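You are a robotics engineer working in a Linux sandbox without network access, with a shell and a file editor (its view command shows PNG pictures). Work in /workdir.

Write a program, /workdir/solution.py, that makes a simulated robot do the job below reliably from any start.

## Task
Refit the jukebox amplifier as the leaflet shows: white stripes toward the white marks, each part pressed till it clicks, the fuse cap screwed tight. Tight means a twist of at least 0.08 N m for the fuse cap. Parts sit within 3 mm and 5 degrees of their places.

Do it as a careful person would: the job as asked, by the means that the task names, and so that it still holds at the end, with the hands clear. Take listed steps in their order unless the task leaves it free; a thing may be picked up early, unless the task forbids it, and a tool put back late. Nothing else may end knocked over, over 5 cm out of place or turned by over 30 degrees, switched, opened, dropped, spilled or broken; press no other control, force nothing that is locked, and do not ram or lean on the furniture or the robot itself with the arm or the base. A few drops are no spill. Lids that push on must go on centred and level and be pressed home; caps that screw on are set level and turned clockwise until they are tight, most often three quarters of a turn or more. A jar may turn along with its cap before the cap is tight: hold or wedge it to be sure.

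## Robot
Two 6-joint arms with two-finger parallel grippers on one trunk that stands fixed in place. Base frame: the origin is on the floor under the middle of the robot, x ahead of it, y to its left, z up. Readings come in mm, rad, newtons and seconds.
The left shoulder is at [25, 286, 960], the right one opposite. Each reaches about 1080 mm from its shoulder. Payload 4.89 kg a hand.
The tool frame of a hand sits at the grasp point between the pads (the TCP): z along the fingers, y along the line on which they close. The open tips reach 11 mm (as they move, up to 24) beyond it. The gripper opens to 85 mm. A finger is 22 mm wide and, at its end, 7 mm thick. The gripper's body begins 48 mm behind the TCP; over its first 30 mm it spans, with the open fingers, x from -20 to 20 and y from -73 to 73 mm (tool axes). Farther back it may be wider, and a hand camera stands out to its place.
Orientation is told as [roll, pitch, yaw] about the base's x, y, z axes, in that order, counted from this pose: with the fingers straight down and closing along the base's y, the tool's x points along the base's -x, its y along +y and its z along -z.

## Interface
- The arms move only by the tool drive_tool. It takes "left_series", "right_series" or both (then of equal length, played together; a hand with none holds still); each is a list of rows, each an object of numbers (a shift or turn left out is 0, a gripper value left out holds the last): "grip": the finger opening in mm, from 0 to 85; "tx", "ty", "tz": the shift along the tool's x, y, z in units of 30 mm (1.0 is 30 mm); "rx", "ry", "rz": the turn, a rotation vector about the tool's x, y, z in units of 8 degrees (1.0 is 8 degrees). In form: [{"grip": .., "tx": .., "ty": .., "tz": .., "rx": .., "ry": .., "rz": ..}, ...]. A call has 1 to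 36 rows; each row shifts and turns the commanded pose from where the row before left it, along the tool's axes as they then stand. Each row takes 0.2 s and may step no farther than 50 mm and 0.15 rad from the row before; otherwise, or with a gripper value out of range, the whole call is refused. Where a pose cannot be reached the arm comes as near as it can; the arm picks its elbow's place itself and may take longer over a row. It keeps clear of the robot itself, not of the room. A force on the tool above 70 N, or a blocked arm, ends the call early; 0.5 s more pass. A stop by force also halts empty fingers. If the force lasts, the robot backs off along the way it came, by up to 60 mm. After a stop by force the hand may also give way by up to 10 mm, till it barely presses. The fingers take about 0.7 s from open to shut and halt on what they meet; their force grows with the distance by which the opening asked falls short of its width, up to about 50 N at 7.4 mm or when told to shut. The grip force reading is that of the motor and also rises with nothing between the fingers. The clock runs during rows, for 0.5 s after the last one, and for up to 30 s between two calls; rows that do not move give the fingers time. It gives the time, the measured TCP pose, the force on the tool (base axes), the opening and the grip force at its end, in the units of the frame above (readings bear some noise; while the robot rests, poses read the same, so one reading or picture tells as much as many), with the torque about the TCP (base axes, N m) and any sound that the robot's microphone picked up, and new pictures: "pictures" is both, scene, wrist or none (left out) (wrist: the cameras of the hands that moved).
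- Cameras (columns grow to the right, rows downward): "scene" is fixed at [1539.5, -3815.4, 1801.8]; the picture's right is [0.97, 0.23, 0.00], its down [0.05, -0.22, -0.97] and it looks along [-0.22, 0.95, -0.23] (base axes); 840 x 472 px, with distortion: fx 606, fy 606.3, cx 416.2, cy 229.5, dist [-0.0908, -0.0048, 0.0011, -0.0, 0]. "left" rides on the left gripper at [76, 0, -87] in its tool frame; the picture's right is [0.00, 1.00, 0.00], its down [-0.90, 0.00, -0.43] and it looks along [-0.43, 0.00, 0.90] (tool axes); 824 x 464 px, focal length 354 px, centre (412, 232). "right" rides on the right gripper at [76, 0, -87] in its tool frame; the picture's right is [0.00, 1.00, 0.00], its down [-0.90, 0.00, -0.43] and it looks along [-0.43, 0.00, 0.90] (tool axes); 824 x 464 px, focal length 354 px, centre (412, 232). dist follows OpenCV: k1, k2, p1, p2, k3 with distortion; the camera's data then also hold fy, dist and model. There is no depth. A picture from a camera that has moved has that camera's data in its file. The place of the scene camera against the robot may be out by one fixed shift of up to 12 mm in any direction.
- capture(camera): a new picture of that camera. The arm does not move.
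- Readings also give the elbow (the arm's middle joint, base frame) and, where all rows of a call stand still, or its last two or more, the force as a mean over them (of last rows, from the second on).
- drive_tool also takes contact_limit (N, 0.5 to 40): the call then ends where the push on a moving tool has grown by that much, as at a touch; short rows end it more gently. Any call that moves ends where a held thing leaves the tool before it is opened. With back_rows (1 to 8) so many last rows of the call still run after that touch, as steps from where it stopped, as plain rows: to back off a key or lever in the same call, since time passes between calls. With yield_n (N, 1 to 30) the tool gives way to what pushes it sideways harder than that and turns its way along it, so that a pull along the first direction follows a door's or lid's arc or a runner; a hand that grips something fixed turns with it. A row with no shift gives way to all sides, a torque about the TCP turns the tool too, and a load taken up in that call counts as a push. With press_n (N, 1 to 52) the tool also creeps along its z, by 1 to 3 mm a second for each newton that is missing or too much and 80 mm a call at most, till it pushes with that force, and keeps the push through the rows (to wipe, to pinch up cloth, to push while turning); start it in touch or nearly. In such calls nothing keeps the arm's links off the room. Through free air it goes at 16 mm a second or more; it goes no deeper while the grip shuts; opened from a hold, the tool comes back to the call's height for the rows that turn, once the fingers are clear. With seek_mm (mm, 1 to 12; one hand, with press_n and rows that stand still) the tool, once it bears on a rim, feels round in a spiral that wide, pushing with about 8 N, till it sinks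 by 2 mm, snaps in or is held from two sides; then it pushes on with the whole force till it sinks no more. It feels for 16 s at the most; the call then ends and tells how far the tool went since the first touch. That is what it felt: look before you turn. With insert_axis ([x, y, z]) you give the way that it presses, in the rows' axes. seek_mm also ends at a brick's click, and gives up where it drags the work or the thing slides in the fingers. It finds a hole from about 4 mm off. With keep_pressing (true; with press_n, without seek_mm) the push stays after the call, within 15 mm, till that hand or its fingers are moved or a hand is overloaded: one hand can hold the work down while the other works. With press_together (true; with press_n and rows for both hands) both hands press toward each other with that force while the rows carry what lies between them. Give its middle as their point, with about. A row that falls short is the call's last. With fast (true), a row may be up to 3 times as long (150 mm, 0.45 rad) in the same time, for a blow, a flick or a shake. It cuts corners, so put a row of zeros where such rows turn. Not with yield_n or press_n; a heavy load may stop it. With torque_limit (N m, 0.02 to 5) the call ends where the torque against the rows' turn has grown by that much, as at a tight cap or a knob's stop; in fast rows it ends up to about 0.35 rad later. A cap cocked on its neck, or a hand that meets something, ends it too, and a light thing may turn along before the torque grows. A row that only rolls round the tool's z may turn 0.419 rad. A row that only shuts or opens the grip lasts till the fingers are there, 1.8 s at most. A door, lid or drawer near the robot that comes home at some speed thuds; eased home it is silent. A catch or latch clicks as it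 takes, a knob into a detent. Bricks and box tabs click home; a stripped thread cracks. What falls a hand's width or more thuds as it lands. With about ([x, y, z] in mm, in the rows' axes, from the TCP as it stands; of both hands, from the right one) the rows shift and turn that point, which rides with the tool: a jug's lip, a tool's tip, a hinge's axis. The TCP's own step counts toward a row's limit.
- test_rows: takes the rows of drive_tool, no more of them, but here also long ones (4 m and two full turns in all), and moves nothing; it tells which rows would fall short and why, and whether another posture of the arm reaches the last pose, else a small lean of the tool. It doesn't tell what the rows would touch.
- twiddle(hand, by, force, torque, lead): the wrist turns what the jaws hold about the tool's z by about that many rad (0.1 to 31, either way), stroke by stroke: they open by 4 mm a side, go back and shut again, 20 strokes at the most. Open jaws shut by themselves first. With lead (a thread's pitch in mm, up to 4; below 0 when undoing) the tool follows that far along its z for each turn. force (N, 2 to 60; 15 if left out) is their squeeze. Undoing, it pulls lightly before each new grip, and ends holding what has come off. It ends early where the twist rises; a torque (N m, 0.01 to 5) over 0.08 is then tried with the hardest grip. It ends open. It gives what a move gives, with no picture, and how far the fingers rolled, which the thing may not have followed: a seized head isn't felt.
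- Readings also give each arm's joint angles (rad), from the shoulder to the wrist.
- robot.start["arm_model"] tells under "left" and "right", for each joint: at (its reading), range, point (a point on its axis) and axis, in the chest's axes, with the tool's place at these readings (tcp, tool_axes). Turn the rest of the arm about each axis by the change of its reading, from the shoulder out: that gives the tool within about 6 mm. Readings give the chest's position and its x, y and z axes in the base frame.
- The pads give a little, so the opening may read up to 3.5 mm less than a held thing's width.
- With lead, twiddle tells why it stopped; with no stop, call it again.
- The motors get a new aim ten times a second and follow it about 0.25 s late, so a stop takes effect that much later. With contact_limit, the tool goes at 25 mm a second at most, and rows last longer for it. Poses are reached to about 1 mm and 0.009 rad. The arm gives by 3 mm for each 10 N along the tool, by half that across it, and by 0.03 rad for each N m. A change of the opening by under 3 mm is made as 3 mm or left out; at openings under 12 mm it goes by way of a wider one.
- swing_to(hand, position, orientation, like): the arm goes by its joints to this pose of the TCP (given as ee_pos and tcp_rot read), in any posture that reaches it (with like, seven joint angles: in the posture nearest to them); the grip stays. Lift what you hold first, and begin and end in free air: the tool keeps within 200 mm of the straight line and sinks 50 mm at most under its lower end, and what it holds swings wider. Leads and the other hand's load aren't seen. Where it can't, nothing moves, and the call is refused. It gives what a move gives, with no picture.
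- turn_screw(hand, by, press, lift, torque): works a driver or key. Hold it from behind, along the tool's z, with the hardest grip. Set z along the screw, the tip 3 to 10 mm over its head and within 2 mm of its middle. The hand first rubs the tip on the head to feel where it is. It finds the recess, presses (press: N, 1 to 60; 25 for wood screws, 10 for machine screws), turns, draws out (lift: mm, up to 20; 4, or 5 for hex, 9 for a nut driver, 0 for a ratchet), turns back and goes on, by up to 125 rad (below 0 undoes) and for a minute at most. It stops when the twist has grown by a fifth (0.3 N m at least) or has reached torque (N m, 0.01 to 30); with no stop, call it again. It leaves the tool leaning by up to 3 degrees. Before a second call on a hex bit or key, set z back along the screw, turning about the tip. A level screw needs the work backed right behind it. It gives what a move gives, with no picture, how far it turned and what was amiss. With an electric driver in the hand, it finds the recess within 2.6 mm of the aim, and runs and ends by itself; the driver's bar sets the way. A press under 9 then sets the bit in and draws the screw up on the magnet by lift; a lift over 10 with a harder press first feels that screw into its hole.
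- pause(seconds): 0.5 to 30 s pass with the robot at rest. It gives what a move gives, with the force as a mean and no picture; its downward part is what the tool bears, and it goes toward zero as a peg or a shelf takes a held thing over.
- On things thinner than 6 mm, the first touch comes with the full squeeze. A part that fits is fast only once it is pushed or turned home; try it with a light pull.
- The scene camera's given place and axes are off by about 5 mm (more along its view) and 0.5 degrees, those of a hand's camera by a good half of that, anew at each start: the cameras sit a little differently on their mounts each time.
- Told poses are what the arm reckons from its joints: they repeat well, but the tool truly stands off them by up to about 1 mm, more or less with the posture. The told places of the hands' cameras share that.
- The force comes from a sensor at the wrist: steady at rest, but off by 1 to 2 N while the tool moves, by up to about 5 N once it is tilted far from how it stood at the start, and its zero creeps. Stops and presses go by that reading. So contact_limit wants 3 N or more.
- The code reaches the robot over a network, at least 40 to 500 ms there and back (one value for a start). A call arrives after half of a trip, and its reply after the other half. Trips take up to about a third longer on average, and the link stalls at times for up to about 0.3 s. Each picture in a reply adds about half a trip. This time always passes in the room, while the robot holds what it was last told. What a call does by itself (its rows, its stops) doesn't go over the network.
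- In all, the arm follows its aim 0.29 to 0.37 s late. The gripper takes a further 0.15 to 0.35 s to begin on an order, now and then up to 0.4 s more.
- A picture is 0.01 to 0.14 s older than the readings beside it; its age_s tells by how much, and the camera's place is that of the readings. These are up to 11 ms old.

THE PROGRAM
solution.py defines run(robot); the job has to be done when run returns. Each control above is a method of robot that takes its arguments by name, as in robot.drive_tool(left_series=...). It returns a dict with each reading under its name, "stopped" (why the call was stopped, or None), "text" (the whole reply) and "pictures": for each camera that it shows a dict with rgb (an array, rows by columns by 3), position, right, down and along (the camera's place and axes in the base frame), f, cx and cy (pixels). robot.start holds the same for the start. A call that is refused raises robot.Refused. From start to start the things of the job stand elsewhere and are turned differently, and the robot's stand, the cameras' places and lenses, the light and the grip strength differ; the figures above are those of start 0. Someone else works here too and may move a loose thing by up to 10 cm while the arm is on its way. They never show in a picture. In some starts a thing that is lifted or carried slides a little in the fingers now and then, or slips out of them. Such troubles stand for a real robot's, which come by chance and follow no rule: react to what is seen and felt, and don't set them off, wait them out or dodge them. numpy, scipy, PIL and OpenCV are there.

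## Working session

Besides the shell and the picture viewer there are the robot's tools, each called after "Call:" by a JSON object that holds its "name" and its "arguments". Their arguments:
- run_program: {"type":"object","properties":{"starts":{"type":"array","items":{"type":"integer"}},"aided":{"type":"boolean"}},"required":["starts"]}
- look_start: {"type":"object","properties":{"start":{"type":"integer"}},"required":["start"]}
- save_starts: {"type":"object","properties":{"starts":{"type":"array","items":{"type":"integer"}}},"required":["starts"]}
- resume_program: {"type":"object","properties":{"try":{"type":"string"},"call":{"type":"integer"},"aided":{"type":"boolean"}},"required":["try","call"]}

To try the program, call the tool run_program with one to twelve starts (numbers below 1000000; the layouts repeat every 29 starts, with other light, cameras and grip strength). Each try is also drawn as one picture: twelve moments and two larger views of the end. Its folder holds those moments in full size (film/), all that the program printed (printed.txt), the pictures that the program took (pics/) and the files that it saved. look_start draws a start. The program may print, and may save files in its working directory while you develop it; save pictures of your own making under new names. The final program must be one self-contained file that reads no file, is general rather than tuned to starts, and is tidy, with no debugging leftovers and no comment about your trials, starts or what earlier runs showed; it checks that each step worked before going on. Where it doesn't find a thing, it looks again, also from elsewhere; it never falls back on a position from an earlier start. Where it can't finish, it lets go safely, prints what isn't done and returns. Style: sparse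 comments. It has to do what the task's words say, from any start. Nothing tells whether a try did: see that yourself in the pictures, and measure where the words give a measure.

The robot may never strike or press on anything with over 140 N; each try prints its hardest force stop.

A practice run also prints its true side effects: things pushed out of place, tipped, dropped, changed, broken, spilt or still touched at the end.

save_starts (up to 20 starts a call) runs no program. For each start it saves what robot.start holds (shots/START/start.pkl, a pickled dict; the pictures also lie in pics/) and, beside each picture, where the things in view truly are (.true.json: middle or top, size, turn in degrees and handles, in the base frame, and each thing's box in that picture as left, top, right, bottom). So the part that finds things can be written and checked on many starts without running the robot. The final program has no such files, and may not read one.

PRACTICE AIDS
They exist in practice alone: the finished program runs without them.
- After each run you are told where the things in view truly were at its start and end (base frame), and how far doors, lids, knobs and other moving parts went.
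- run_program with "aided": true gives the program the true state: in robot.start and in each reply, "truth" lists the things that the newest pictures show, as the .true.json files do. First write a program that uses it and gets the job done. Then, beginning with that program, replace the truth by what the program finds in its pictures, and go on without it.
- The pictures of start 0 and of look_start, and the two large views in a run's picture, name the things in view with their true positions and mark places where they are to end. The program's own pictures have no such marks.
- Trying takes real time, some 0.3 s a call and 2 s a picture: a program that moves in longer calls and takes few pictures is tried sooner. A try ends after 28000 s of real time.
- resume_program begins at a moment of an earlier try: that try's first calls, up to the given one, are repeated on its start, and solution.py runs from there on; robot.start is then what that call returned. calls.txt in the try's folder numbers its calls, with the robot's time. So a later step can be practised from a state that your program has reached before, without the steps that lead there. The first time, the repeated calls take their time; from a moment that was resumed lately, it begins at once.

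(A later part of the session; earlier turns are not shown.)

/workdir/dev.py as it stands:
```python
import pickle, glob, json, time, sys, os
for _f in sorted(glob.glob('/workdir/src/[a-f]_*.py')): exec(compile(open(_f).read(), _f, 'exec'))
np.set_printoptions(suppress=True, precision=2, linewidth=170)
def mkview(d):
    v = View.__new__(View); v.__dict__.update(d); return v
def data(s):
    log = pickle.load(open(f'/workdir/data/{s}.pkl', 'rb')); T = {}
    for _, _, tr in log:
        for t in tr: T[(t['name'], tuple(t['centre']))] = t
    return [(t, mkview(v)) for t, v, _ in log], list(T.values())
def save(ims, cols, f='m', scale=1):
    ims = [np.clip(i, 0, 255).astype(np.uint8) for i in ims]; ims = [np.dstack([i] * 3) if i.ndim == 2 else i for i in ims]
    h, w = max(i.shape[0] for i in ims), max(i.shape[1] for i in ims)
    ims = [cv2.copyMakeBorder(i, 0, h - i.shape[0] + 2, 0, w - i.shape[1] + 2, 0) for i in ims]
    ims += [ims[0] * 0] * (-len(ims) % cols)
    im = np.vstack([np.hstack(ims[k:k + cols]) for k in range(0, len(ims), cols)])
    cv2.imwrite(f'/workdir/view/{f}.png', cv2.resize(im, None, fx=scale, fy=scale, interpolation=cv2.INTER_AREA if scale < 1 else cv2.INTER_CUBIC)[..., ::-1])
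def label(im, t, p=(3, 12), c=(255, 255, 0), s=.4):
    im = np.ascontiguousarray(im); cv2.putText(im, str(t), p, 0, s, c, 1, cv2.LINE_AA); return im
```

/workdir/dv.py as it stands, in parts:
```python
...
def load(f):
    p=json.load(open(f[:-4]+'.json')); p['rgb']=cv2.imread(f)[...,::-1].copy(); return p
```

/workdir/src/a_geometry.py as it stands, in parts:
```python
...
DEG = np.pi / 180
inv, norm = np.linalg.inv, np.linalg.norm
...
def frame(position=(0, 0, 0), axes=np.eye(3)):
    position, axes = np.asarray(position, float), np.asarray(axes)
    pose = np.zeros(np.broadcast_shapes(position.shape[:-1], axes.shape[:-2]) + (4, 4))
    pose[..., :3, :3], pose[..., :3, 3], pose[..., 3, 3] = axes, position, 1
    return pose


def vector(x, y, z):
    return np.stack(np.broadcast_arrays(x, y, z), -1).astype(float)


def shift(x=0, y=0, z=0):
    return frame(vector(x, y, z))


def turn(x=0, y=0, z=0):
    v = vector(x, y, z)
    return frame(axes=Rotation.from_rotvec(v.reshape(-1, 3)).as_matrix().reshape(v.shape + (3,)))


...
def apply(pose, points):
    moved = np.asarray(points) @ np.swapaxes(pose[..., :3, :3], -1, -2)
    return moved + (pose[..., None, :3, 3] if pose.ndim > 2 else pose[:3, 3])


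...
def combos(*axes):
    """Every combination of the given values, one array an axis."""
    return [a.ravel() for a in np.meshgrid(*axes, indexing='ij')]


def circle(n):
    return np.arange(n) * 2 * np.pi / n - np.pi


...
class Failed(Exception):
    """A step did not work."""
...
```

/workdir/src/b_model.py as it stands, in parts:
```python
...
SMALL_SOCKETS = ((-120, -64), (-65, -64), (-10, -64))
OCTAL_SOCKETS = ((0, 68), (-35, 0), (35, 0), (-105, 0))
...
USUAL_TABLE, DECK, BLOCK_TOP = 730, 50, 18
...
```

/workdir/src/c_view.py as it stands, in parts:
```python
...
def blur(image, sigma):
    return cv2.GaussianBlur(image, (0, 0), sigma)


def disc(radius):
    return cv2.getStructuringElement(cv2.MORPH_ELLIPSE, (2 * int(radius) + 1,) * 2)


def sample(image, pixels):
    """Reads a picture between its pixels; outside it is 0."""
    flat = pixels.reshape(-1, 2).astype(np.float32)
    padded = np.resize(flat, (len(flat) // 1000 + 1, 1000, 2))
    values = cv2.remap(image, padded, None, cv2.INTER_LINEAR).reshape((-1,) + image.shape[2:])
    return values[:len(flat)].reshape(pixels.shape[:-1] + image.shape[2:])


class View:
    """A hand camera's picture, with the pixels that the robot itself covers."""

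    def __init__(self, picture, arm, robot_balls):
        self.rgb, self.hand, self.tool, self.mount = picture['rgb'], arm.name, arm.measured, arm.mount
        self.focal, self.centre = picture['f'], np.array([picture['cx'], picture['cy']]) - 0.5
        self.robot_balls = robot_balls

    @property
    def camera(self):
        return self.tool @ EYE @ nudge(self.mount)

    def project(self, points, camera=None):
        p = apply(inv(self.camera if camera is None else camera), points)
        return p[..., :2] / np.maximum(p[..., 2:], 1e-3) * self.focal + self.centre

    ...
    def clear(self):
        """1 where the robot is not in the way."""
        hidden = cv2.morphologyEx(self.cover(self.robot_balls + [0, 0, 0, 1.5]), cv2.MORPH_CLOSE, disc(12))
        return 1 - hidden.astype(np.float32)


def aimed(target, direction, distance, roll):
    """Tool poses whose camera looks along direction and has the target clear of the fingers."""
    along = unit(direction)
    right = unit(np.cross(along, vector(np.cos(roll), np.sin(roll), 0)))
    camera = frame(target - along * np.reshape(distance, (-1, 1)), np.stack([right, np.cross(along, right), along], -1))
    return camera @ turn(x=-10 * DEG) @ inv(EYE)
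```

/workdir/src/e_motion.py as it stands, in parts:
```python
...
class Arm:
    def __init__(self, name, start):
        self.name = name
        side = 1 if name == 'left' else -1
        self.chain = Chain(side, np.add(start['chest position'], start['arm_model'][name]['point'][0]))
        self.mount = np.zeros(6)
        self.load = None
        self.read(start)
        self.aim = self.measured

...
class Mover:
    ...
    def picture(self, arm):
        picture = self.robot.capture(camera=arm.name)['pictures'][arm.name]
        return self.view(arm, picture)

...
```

View /workdir/view/m.png

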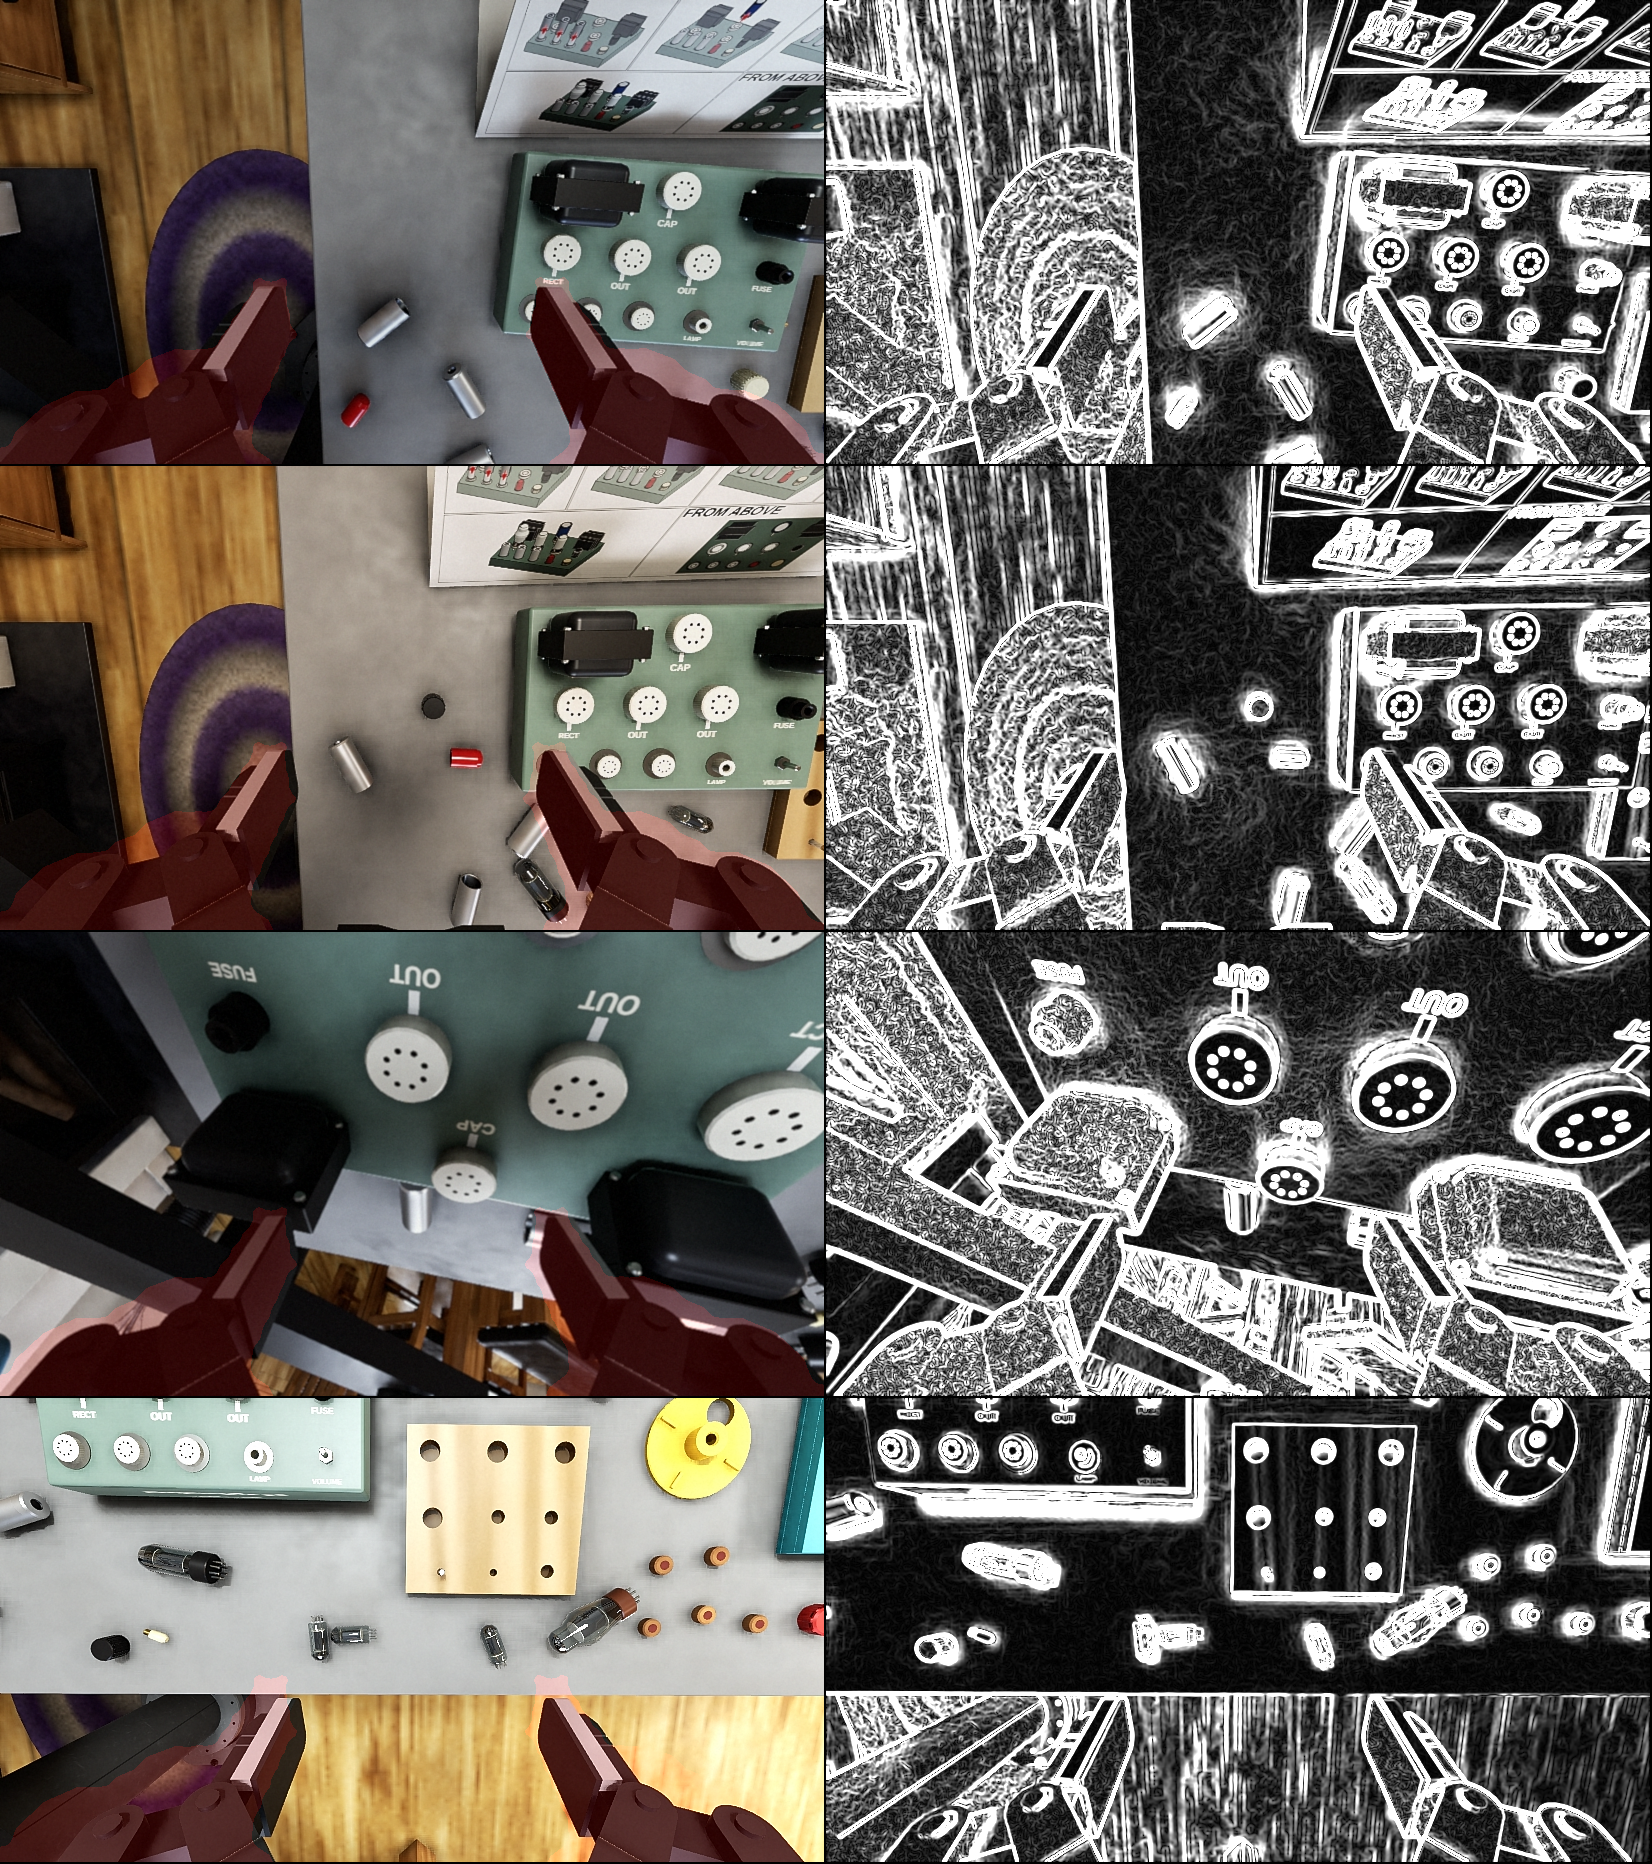

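```bash
cd /workdir && cat >> dev.py <<'E'
def truth(T, name): return [t for t in T if name in t['name']]
def true_chassis(T):
    ch = truth(T, 'chassis')[0]; C = shift(*ch['centre'][:2], 730) @ turn(z=ch['yaw'] * DEG)
    return C, (C if abs(ch['yaw']) < 110 else C @ turn(z=np.pi))
E
cat > t/a.py <<'E'
from dev import *
for s in (0,1,8,15,16,25):
    V,T=data(s); C,W=true_chassis(T)
    u,v_=combos(np.arange(-350,450,6),np.arange(-290,-110,6)); P=apply(W,vector(u,v_,0))
    u,v_=combos(np.arange(-140,140,4),np.arange(-90,30,4)); D=apply(C,vector(u,v_,50))
    print(s)
    for h in ('left','right'):
      out=[];o2=[]
      for t,v in V:
        if v.hand!=h: continue
        for Q,o in ((P,out),(D,o2)):
          px=v.project(Q); ok=sample(v.clear,px)>.99
          if ok.sum()<300: o.append('      -       '); continue
          c=np.median(sample(v.rgb.astype(np.float32),px)[ok],0); o.append('%3d %+.2f %+.2f'%(c[1],np.log(c[0]/c[1]),np.log(c[2]/c[1])))
      print(h[0],' | '.join(out[:9])); print('d',' | '.join(o2[:9]))
E
./py t/a.py
```

```text
0
l 153 -0.01 -0.02 | 152 -0.02 -0.00 | 152 -0.01 -0.01 | 116 -0.01 -0.03 | 134 -0.01 -0.04 |  82 -0.01 -0.02 |       -        | 103 -0.00 -0.01 | 147 -0.03 -0.12
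d 174 -0.17 -0.07 | 171 -0.17 -0.07 | 181 -0.19 -0.08 | 154 -0.20 -0.08 | 188 -0.16 -0.07 | 174 -0.17 -0.07 | 113 -0.20 -0.11 | 180 -0.13 -0.04 | 170 -0.19 -0.09
r 171 +0.01 -0.06 | 161 +0.01 -0.02 | 150 +0.01 -0.03 | 150 +0.05 -0.10 | 118 +0.07 -0.21 | 150 +0.01 -0.05 | 142 +0.01 -0.06 | 118 -0.00 +0.00 |       -       
d 198 -0.15 -0.07 | 199 -0.08 -0.03 | 172 -0.12 -0.06 | 179 -0.17 -0.08 |       -        |       -        | 177 -0.15 -0.07 | 174 -0.14 -0.06 | 141 -0.16 -0.08
1
l 123 +0.02 -0.09 | 126 +0.02 -0.02 | 106 +0.03 -0.07 | 108 +0.03 -0.06 |  53 +0.04 -0.04 |       -        |  81 +0.04 -0.04 | 131 +0.04 -0.20
d 143 -0.16 -0.10 | 151 -0.15 -0.10 | 131 -0.18 -0.12 | 154 -0.13 -0.08 | 107 -0.17 -0.10 | 132 -0.16 -0.12 | 145 -0.13 -0.08 | 152 -0.15 -0.10
r 180 +0.06 -0.08 | 174 +0.06 -0.04 | 169 +0.06 -0.06 | 181 +0.06 -0.06 | 132 +0.10 -0.13 | 122 +0.19 -0.30 | 175 +0.06 -0.09 | 172 +0.06 -0.09 | 114 +0.06 -0.05
d 206 -0.09 -0.09 | 197 -0.09 -0.10 | 212 -0.04 -0.06 | 205 -0.08 -0.09 | 159 -0.15 -0.14 | 156 -0.15 -0.13 |       -        | 204 -0.09 -0.09 | 159 -0.13 -0.12
8
l 116 -0.02 -0.01 | 120 -0.01 +0.02 | 104 -0.01 +0.05 |  91 -0.04 +0.04 | 103 -0.02 +0.04 |  80 -0.04 +0.06 |  92 -0.02 +0.03 |  98 -0.02 +0.04 | 117 -0.02 -0.05
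d 139 -0.19 -0.06 | 140 -0.19 -0.06 | 129 -0.22 -0.07 | 117 -0.22 -0.07 | 154 -0.19 -0.06 | 159 -0.19 -0.06 |  89 -0.24 -0.06 | 148 -0.17 -0.05 | 133 -0.21 -0.07
r 150 -0.04 -0.00 | 139 -0.03 +0.02 | 125 -0.03 +0.01 | 119 -0.03 +0.02 | 119 +0.04 -0.10 | 139 -0.04 +0.01 | 117 -0.03 +0.03 |  81 -0.05 +0.07 |       -       
d 168 -0.23 -0.04 | 190 -0.15 -0.03 | 155 -0.19 -0.04 | 141 -0.25 -0.05 | 138 -0.26 -0.06 |       -        | 163 -0.21 -0.04 | 148 -0.21 -0.04 | 131 -0.23 -0.05
15
l 130 -0.03 +0.06 | 129 -0.03 +0.07 | 120 -0.01 +0.07 | 104 -0.01 +0.04 | 137 -0.03 +0.07 |  87 -0.02 +0.06 | 108 -0.01 +0.07 |  75 -0.02 +0.07 |       -       
d 166 -0.16 +0.01 |       -        | 152 -0.21 -0.02 | 155 -0.19 -0.00 |       -        | 132 -0.24 -0.02 | 176 -0.16 +0.01 | 145 -0.20 -0.01 | 100 -0.21 -0.02
r 145 -0.05 +0.08 | 144 -0.04 +0.09 |  89 +0.09 -0.03 | 152 -0.05 +0.08 | 102 -0.04 +0.09 | 109 -0.06 +0.10 |       -        |  97 -0.02 +0.09 |  88 +0.03 +0.01
d       -        |       -        | 120 -0.27 +0.01 |       -        | 172 -0.18 +0.03 | 180 -0.21 +0.02 | 135 -0.24 +0.01 | 172 -0.19 +0.03 | 135 -0.25 +0.01
16
l 170 +0.01 -0.04 | 185 +0.00 +0.03 | 180 -0.02 +0.02 | 128 +0.00 -0.01 | 141 +0.01 -0.02 |  85 +0.01 +0.03 |       -        | 119 +0.01 +0.04 | 160 -0.01 -0.18
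d 186 -0.15 -0.04 | 202 -0.14 -0.03 | 200 -0.16 -0.04 | 166 -0.16 -0.04 | 198 -0.13 -0.03 | 187 -0.14 -0.03 | 112 -0.15 -0.07 | 208 -0.09 -0.01 | 180 -0.16 -0.05
r 144 +0.10 -0.08 | 172 +0.09 -0.06 | 155 +0.10 -0.06 | 118 +0.13 -0.11 | 111 +0.27 -0.30 | 164 +0.10 -0.09 | 150 +0.10 -0.11 | 130 +0.09 -0.02 |       -       
d 160 -0.05 -0.08 | 207 +0.01 -0.05 | 169 -0.05 -0.08 | 146 -0.07 -0.09 | 168 -0.08 -0.09 |       -        | 178 -0.05 -0.08 | 177 -0.05 -0.08 | 152 -0.07 -0.09
25
l 172 -0.02 -0.01 | 135 -0.03 +0.11 | 137 -0.03 +0.03 | 122 -0.03 +0.04 | 100 -0.04 +0.10 |       -        | 113 -0.02 +0.08 | 155 -0.02 -0.11
d 183 -0.21 -0.00 | 175 -0.21 -0.00 | 173 -0.22 +0.00 | 186 -0.18 +0.01 | 199 -0.19 +0.01 | 116 -0.23 +0.00 | 209 -0.14 +0.03 | 174 -0.22 +0.00
r 154 -0.03 +0.00 | 151 -0.03 +0.06 | 168 -0.03 +0.02 | 146 -0.03 +0.02 | 136 +0.03 -0.05 | 146 +0.22 -0.27 | 151 -0.02 -0.01 | 145 -0.03 -0.03 | 142 -0.04 +0.07
d 172 -0.20 -0.01 | 166 -0.22 -0.02 | 215 -0.12 +0.01 | 169 -0.18 -0.00 | 159 -0.23 -0.02 | 164 -0.23 -0.02 |       -        | 181 -0.19 -0.01 | 175 -0.19 -0.00
```

```bash
cd /workdir && python - <<'E'
import re
s=open('src/c_view.py').read()
s=s.replace('''        self.rgb, self.hand, self.tool, self.mount = picture['rgb'], arm.name, arm.measured, arm.mount
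        self.focal, self.centre = picture['f'], np.array([picture['cx'], picture['cy']]) - 0.5
        self.robot_balls = robot_balls
''','''        self.rgb, self.hand, self.tool = picture['rgb'], arm.name, arm.measured
        self.focal, self.centre = picture['f'], np.array([picture['cx'], picture['cy']]) - 0.5
        self.mount, self.cast, self.robot_balls = arm.mount, arm.cast, robot_balls
''')
s=s.replace('''class View:''','''def tones(rgb):
    """Log brightness, and the log ratios of red and of blue to green."""
    red, green, blue = cv2.split(np.log(rgb.astype(np.float32) + 12))
    return cv2.merge([(red + green + blue) / 3, red - green, blue - green])


def slope(image):
    return cv2.Sobel(image, -1, 1, 0) / 8, cv2.Sobel(image, -1, 0, 1) / 8


def colour_cast(rgb):
    """The tint of a camera, from the smooth and nearly grey parts of a picture of the table."""
    tone = blur(tones(rgb), 1.5)
    tints = tone[(np.hypot(*slope(tone[..., 0])) < 0.01) & (tone[..., 0] > 4.3), 1:]
    cast = np.zeros(2)
    for reach in (0.2, 0.1, 0.06):
        cast = np.median(tints[norm(tints - cast, axis=1) < reach], axis=0)
    return np.float32([0, *cast])


class View:''')
s=s.replace('''        return 1 - hidden.astype(np.float32)
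''','''        return 1 - hidden.astype(np.float32)

    @cached_property
    def tone(self):
        return blur(tones(self.rgb), 0.7) - self.cast

    def read(self, image, points):
        return sample(image, self.project(points))


class Grid:
    """Square cells round the origin of a frame, with columns along its x and rows along its y."""

    def __init__(self, pose, half_x, half_y, step):
        self.pose, self.step = pose, step
        self.x, self.y = np.meshgrid(*[np.arange(-(h // step), h // step + 1) * step for h in (half_x, half_y)])

    def points(self, z=0):
        return apply(self.pose, vector(self.x, self.y, z))

    def cells(self, points):
        return (apply(inv(self.pose), points)[..., :2] - [self.x[0, 0], self.y[0, 0]]) / self.step

    def local(self, yaw):
        """The cells' x and y in axes that are turned by yaw."""
        return self.x * np.cos(yaw) + self.y * np.sin(yaw), self.y * np.cos(yaw) - self.x * np.sin(yaw)

    def search(self, evidence, pattern, reach, yaws):
        """For each cell, the best match of pattern(x, y) with the evidence and its yaw."""
        window = Grid(self.pose, reach, reach, self.step)
        best, best_yaw = np.full(self.x.shape, -np.inf), np.zeros(self.x.shape)
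        for yaw in yaws:
            kernel = np.float32(pattern(*window.local(yaw)))
            match = cv2.filter2D(evidence, -1, kernel / np.abs(kernel).sum(), borderType=cv2.BORDER_CONSTANT)
            best_yaw[match > best], best = yaw, np.maximum(best, match)
        return best, best_yaw

    def peak(self, match, yaw):
        i = np.unravel_index(match.argmax(), match.shape)
        return self.pose @ shift(self.x[i], self.y[i]) @ turn(z=yaw[i]), match[i]

    def vote(self, views, z, test):
        """From -1 to 1: how far the views agree that test(brightness, red, blue) holds at height z."""
        total, seen = 0, 0.01
        for view in views:
            pixels = view.project(self.points(z))
            clear = sample(view.clear, pixels)
            total, seen = total + clear * (2 * test(*cv2.split(sample(view.tone, pixels))) - 1), seen + clear
        return np.float32(total / seen)
''')
open('src/c_view.py','w').write(s)
s=open('src/e_motion.py').read()
s=s.replace("self.mount = np.zeros(6)\n","self.mount, self.cast = np.zeros(6), colour_cast(start['pictures'][name]['rgb'])\n")
open('src/e_motion.py','w').write(s)
s=open('dev.py').read()
s=s.replace("    return [(t, mkview(v)) for t, v, _ in log], list(T.values())","""    V = [(t, mkview(v)) for t, v, _ in log]; cast = {v.hand: colour_cast(v.rgb) for _, v in V[:2]}
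    for _, v in V: v.cast = cast[v.hand]
    if cal:
        m, C = pickle.load(open('/workdir/data/cal.pkl', 'rb'))[s]
        for _, v in V: v.mount[:] = m[v.hand]
        return V, list(T.values()), C
    return V, list(T.values())""").replace("def data(s):","def data(s, cal=False):")
open('dev.py','w').write(s)
E
cat > src/d1_chassis.py <<'E'
# ---------------------------------------------------------------- finding the chassis

SOCKETS = ([(vector(x, y, 66.2), 8, 8.75, 1.4) for x, y in OCTAL_SOCKETS]
           + [(vector(x, y, 62.1), 9, 5.9, 0.8) for x, y in SMALL_SOCKETS])


def spot_chassis(views, table):
    """The rough pose of the chassis, by its green deck, and how well that matches."""
    def green(light, red, blue):
        return (red < -0.06) & (red > -0.35) & (blue < 0.03) & (blue > -0.18) & (light > 4.1)

    def deck(x, y):
        outside = np.maximum(np.abs(x) - 150, np.abs(y) - 95)
        pattern = (outside < 0) - 0.5 * ((outside > 10) & (outside < 40))
        pattern[(np.abs(np.abs(x) - 105) < 35) & (np.abs(y - 60) < 25)] = -2
        for (sx, sy, _), _, ring, _ in SOCKETS:
            pattern[np.hypot(x - sx, y - sy) < 2 * ring] = -3
        return pattern

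    grid = Grid(shift(650, 0, table), 650, 1000, 5)
    return grid.peak(*grid.search(grid.vote(views, DECK + 6, green), deck, 230, circle(120)))


def sight_sockets(view, chassis, reach):
    """The (place on the chassis, pixel) of each socket whose ring of holes shows within reach of its place."""
    sightings = []
    for centre, holes, ring, hole in SOCKETS:
        pose = chassis @ frame(centre)
        area, stamp = (Grid(pose, ring * 1.3 + extra, ring * 1.3 + extra, 0.25) for extra in (reach, 0))
        if view.read(view.clear, stamp.points()[::8, ::8]).min() < 1:
            continue
        angles = (np.arange(holes)[:, None, None] + 0.5) * 2 * np.pi / holes
        distance = np.hypot(stamp.x - ring * np.cos(angles), stamp.y - ring * np.sin(angles)).min(0)
        pixel = norm(view.camera[:3, 3] - pose[:3, 3]) / view.focal
        pattern = blur(np.float32(distance > hole), 0.6 * pixel / 0.25)
        match = cv2.matchTemplate(view.read(view.tone[..., 0], area.points()), pattern, cv2.TM_CCOEFF_NORMED)
        _, best, _, (i, j) = cv2.minMaxLoc(match)
        if best > 0.7 and 0 < min(i, j) and max(i, j) < len(match) - 1:
            fine = [(a - c) / (2 * (a + c - 2 * b)) for a, b, c in (match[j, i - 1:i + 2], match[j - 1:j + 2, i])]
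            offset = (np.add((i, j), fine) - (len(match) - 1) / 2) * 0.25
            sightings.append((centre, view.project(apply(pose, [*offset, 0]))))
    return sightings


def calibrate(views, chassis):
    """Fits the chassis pose and corrects the cameras' mounts; gives the pose and the sightings that agree, by hand."""
    mounts = {view.hand: view.mount for view in views}

    def errors(x, seen):
        for k, mount in enumerate(mounts.values()):
            mount[:] = x[4 + 6 * k:10 + 6 * k]
        pose = chassis @ shift(*x[:3]) @ turn(z=x[3])
        misses = [view.project(apply(pose, places)) - pixels for view, places, pixels in seen]
        return np.r_[np.ravel(np.vstack(misses)), x[2] / 20, x[4:] / np.tile([6] * 3 + [0.02] * 3, len(mounts))]

    for reach in (13, 9, 3):
        seen = [(view, *map(np.array, zip(*found))) for view in views if (found := sight_sockets(view, chassis, reach))]
        if not seen:
            raise Failed('the sockets do not show')
        fit = least_squares(errors, np.r_[np.zeros(4), *mounts.values()], args=(seen,), loss='soft_l1', f_scale=0.6,
                            x_scale='jac')
        hands = np.concatenate([[view.hand] * len(places) for view, places, _ in seen])
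        good = norm(errors(fit.x, seen)[:2 * len(hands)].reshape(-1, 2), axis=1) < 1.2
        chassis = chassis @ shift(*fit.x[:3]) @ turn(z=fit.x[3])
    return chassis, {hand: good[hands == hand].sum() for hand in mounts}


E
sed -i "s#/workdir/src/\[a-f\]_\*.py#/workdir/src/[a-f]*_*.py#" dev.py
cat > t/a.py <<'E'
from dev import *
out={}
def err(P,C):
    d=inv(C)@P; return '%5.1f %5.1f %5.1f %6.1f'%(*d[:3,3],np.arctan2(d[1,0],d[0,0])/DEG)
for s in range(29):
    V,T=data(s); C,W=true_chassis(T); t0=time.time()
    P0,m0=spot_chassis([v for t,v in V[:2]],730)
    P1,m1=spot_chassis([v for t,v in V if t!='calib'],730); t1=time.time()
    P,n=calibrate([v for t,v in V],P1)
    m={v.hand:v.mount.copy() for t,v in V}; out[s]=(m,P)
    print(s,err(P0,C),'%.2f |'%m0,err(P1,C),'%.2f |'%m1,err(P,C),int(n['left']),int(n['right']),'%.1f %.1f'%(t1-t0,time.time()-t1),m['left'][:3],m['right'][:3])
pickle.dump(out,open('data/cal.pkl','wb'))
E
./py t/a.py
```

```text
0  -1.4  -1.4   0.0    0.0 0.63 |  -1.4  -1.4   0.0    0.0 0.75 |  -0.1  -0.1   0.2   -0.0 56 49 1.5 1.6 [-0.93 -0.68 -2.83] [2.34 2.1  1.11]
1   0.1   2.8   0.0    0.0 0.64 |   3.5  -0.9   0.0    0.0 0.77 |   0.2  -0.1  -1.0    0.4 41 28 1.5 1.5 [-1.74  0.81  0.8 ] [-3.04 -0.82 -1.99]
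2  -2.9  -2.8   0.0   -1.0 0.65 |   0.7   0.7   0.0   -1.0 0.75 |   0.2   0.5  -1.8   -0.1 45 18 1.4 1.4 [-4.18  2.93  2.97] [-0.05  0.15 -2.22]
3   2.9   1.2   0.0   -1.0 0.57 |   2.9   1.2   0.0   -1.0 0.72 |   0.1   0.8  -0.3   -0.3 59 41 1.4 1.4 [-1.03  0.6   0.49] [ 1.39 -1.93 -3.11]
4  -1.2  -5.7   0.0    2.0 0.44 |  -1.5   1.4   0.0    2.0 0.62 |  -0.4   0.0   0.4    0.5 41 40 1.4 1.3 [-0.61 -0.79  3.06] [-1.13 -2.29  6.31]
5   1.8   4.1   0.0    1.0 0.54 |  -2.1   0.9   0.0    1.0 0.72 |  -0.0  -0.5  -0.2   -0.1 42 34 1.4 1.2 [-0.76  0.41 -0.99] [-5.47 -0.48  0.82]
6   1.4   0.0   0.0    1.0 0.57 |   1.4   0.0   0.0   -2.0 0.71 |  -0.2   0.0   0.8   -0.4 51 45 1.4 1.3 [-1.01  1.65 -2.42] [-0.56  1.21 -4.25]
7   2.1  -0.7   0.0    0.0 0.74 |   2.1  -0.7   0.0    0.0 0.71 |   0.7  -0.0   0.4    0.0 51 51 1.2 1.5 [-2.19  0.69  1.9 ] [-1.55 -2.84  1.34]
8   4.2   0.3   0.0    1.0 0.73 |  -2.8  -0.2   0.0    1.0 0.74 |  -0.2  -0.2   0.4   -0.3 53 45 1.3 1.3 [ 0.03 -0.06 -1.57] [0.37 0.36 3.83]
9   3.6   2.1   0.0   -1.0 0.69 |  -0.0  -1.4   0.0   -1.0 0.76 |  -0.3  -0.1   0.1    0.2 54 53 1.4 1.7 [-0.55 -1.07 -0.26] [-2.57 -1.85 -1.84]
10   4.9   1.1   0.0    1.0 0.65 |  -2.2   0.6   0.0    1.0 0.73 |  -0.2   0.6   0.5    0.3 47 42 1.5 1.6 [-0.46  1.9   0.83] [ 1.29 -2.16  1.51]
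11  -0.9  -2.0   0.0    2.0 0.63 |   3.9   3.1   0.0    2.0 0.66 |   0.6   0.0  -1.6    0.4 18 54 1.4 1.6 [-1.48 -3.46  2.72] [-3.54  0.59 -0.59]
12   2.8   4.3   0.0   -2.0 0.61 |   2.9  -2.8   0.0    1.0 0.66 |  -0.4   0.2  -0.1   -0.1 42 34 1.6 1.5 [-1.27 -0.44 -0.85] [-3.58 -4.2  -6.74]
13   2.3  -4.9   0.0   -1.0 0.64 |  -1.4  -1.5   0.0   -1.0 0.73 |  -0.2   0.6   0.2   -0.4 63 39 1.4 1.5 [-0.49  1.41  4.22] [ 1.07 -0.36 -4.97]
14   3.5   2.1   0.0    0.0 0.71 |   0.0  -1.4   0.0    0.0 0.75 |  -0.0   0.3   0.5    0.3 40 28 1.4 1.5 [ 0.27 -1.13  0.38] [ 0.01  0.26 -7.35]
15   0.8  -3.5   0.0   -1.0 0.75 |  -2.8  -0.1   0.0   -1.0 0.76 |   0.0   0.0  -0.0   -0.5 53 29 1.4 1.4 [-1.4   0.41 -0.6 ] [ 0.14 -1.03  1.93]
16   3.5  -1.0   0.0   -1.0 0.69 |  -0.3  -4.2   0.0   -1.0 0.72 |  -0.1  -0.9   0.0   -0.3 48 32 1.5 1.6 [ 2.79 -2.2   2.1 ] [1.77 0.29 1.89]
17  -3.7   4.8   0.0    2.0 0.54 |  -3.5  -2.2   0.0   -1.0 0.70 |   0.1  -0.5   1.0    0.4 42 45 1.5 1.6 [ 1.11 -0.6   1.48] [-0.8   0.94  7.65]
18  -2.1  -0.7   0.0   -1.0 0.72 |   4.9  -0.8   0.0   -1.0 0.75 |   0.2  -0.3  -0.4   -0.2 64 41 1.4 1.3 [-1.58  0.38 -1.87] [-4.32 -1.03  0.51]
19   3.2  -6.9   0.0   -3.0 0.56 |  -0.5  -3.6   0.0   -0.0 0.70 |   0.3  -0.4   0.4   -0.1 51 44 1.2 1.1 [ 0.45 -1.19 -1.87] [-0.77 -0.67 -1.32]
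20  -1.8  -2.2   0.0   -1.0 0.63 |  -1.8  -2.2   0.0   -1.0 0.71 |  -0.9  -0.4   1.1    0.5 39 56 1.2 1.2 [-1.71 -2.91 -4.05] [ 1.05 -1.07 -0.52]
21   2.3  -3.4   0.0   -0.0 0.70 |  -1.4  -0.1   0.0   -0.0 0.73 |   0.3   0.0   0.2    0.4 52 48 1.3 1.3 [1.31 0.91 2.89] [ 1.09 -0.15  1.34]
22   4.9   2.3   0.0   -1.0 0.57 |  -1.9  -5.0   0.0   -1.0 0.66 |   0.5  -0.3   0.5    0.3 50 26 1.3 1.2 [-1.04 -2.12 -6.34] [ 1.43 -0.98  1.9 ]
23   3.5   1.0   0.0    1.0 0.68 |   0.2  -2.8   0.0   -2.0 0.74 |  -0.1   0.3  -0.0   -0.3 58 42 1.3 1.2 [-0.72  1.83 -2.49] [ 1.03 -1.   -0.84]
24  -4.9   0.8   0.0   -1.0 0.50 |   2.1   0.7   0.0   -1.0 0.70 |  -0.3   0.5  -0.0    0.2 48 24 1.3 1.2 [ 2.23 -1.92 -3.13] [ 0.39 -1.37 -2.01]
25   1.4  -1.5   0.0   -2.0 0.63 |   1.4  -1.5   0.0   -2.0 0.73 |   0.4   0.3   0.3   -0.1 49 58 1.4 1.5 [-1.51  0.34  2.3 ] [-2.1  -1.06  3.39]
26   1.5  -1.3   0.0   -3.0 0.67 |   1.5  -1.3   0.0   -0.0 0.72 |   0.3  -0.3   0.8   -0.4 49 38 1.4 1.4 [-1.62 -0.53 -6.98] [ 3.49 -0.93  0.05]
27   2.9   1.4   0.0   -1.0 0.70 |  -0.7  -2.1   0.0   -1.0 0.74 |  -0.0   0.2   0.9   -0.4 49 58 1.4 1.6 [ 1.3  -1.99  1.32] [-3.23 -0.43  2.28]
28   0.8  -0.6   0.0   -1.0 0.61 |   0.8  -0.6   0.0   -1.0 0.74 |   0.1  -0.0   0.1    0.2 53 47 1.4 1.4 [ 0.41 -2.51  0.3 ] [ 0.96 -0.91 -0.16]
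```

```bash
cd /workdir && cat > t/a.py <<'E'
from dev import *
def plain(v):
    tone=v.tone; g=np.hypot(*slope(blur(tone[...,0],.7)))
    c=blur(tone,1.0)
    return np.uint8((g<0.022)&(np.abs(c[...,1])<.055)&(np.abs(c[...,2])<.13)&(c[...,0]>3.9)&(v.clear>0))
ims=[]
for s in map(int,sys.argv[1:]):
    V,T,C=data(s,True); C0,W=true_chassis(T); V=[v for t,v in V if t!='calib']
    G=Grid(W@shift(100,-20),560,360,2); t0=time.time()
    P=[plain(v) for v in V]; px=[v.project(G.points()) for v in V]
    seen=np.array([sample(v.clear,p)>.99 for v,p in zip(V,px)]); yes=np.array([sample(np.float32(m),p)>.5 for m,p in zip(P,px)])
    sure=np.uint8((yes|~seen).all(0)&(seen.sum(0)>=1))
    sure=cv2.morphologyEx(sure,cv2.MORPH_OPEN,disc(3))
    n,L,st,_=cv2.connectedComponentsWithStats(sure,connectivity=4); big=st[:,4]*4>20000; big[0]=False; sure=big[L]
    bare=np.zeros_like(sure)
    for v,m,p in zip(V,P,px):
        n,L=cv2.connectedComponents(cv2.morphologyEx(m,cv2.MORPH_OPEN,disc(1)),connectivity=4)
        Lg=cv2.remap(np.float32(L),np.float32(p),None,cv2.INTER_NEAREST).astype(int)
        ok=np.bincount(Lg.ravel(),sure.ravel(),n)>.15*np.bincount(Lg.ravel(),minlength=n); ok[0]=False
        bare|=ok[Lg]
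    print(time.time()-t0)
    im=np.dstack([yes.any(0)*110+bare*100,bare*210,bare*150+sure*60+~seen.any(0)*120]).astype(np.uint8)
    for t in truth(T,'leaflet'):
        q=apply(shift(*t['centre'][:2],730)@turn(z=t['yaw']*DEG),np.array([[1,1,0],[1,-1,0],[-1,-1,0],[-1,1,0]])*t['size']/2)
        cv2.polylines(im,[np.int32(G.cells(q))],True,(0,255,0))
    ims.append(label(im[::-1],s,(5,25),s=.8))
save(ims,3)
E
./py t/a.py 0 3 8 11 12 15 16 20 24
```

```text
0.5415594577789307
0.4590604305267334
0.44405078887939453
0.4587223529815674
0.49636149406433105
0.5029535293579102
0.5087060928344727
0.5057828426361084
0.5627319812774658
```

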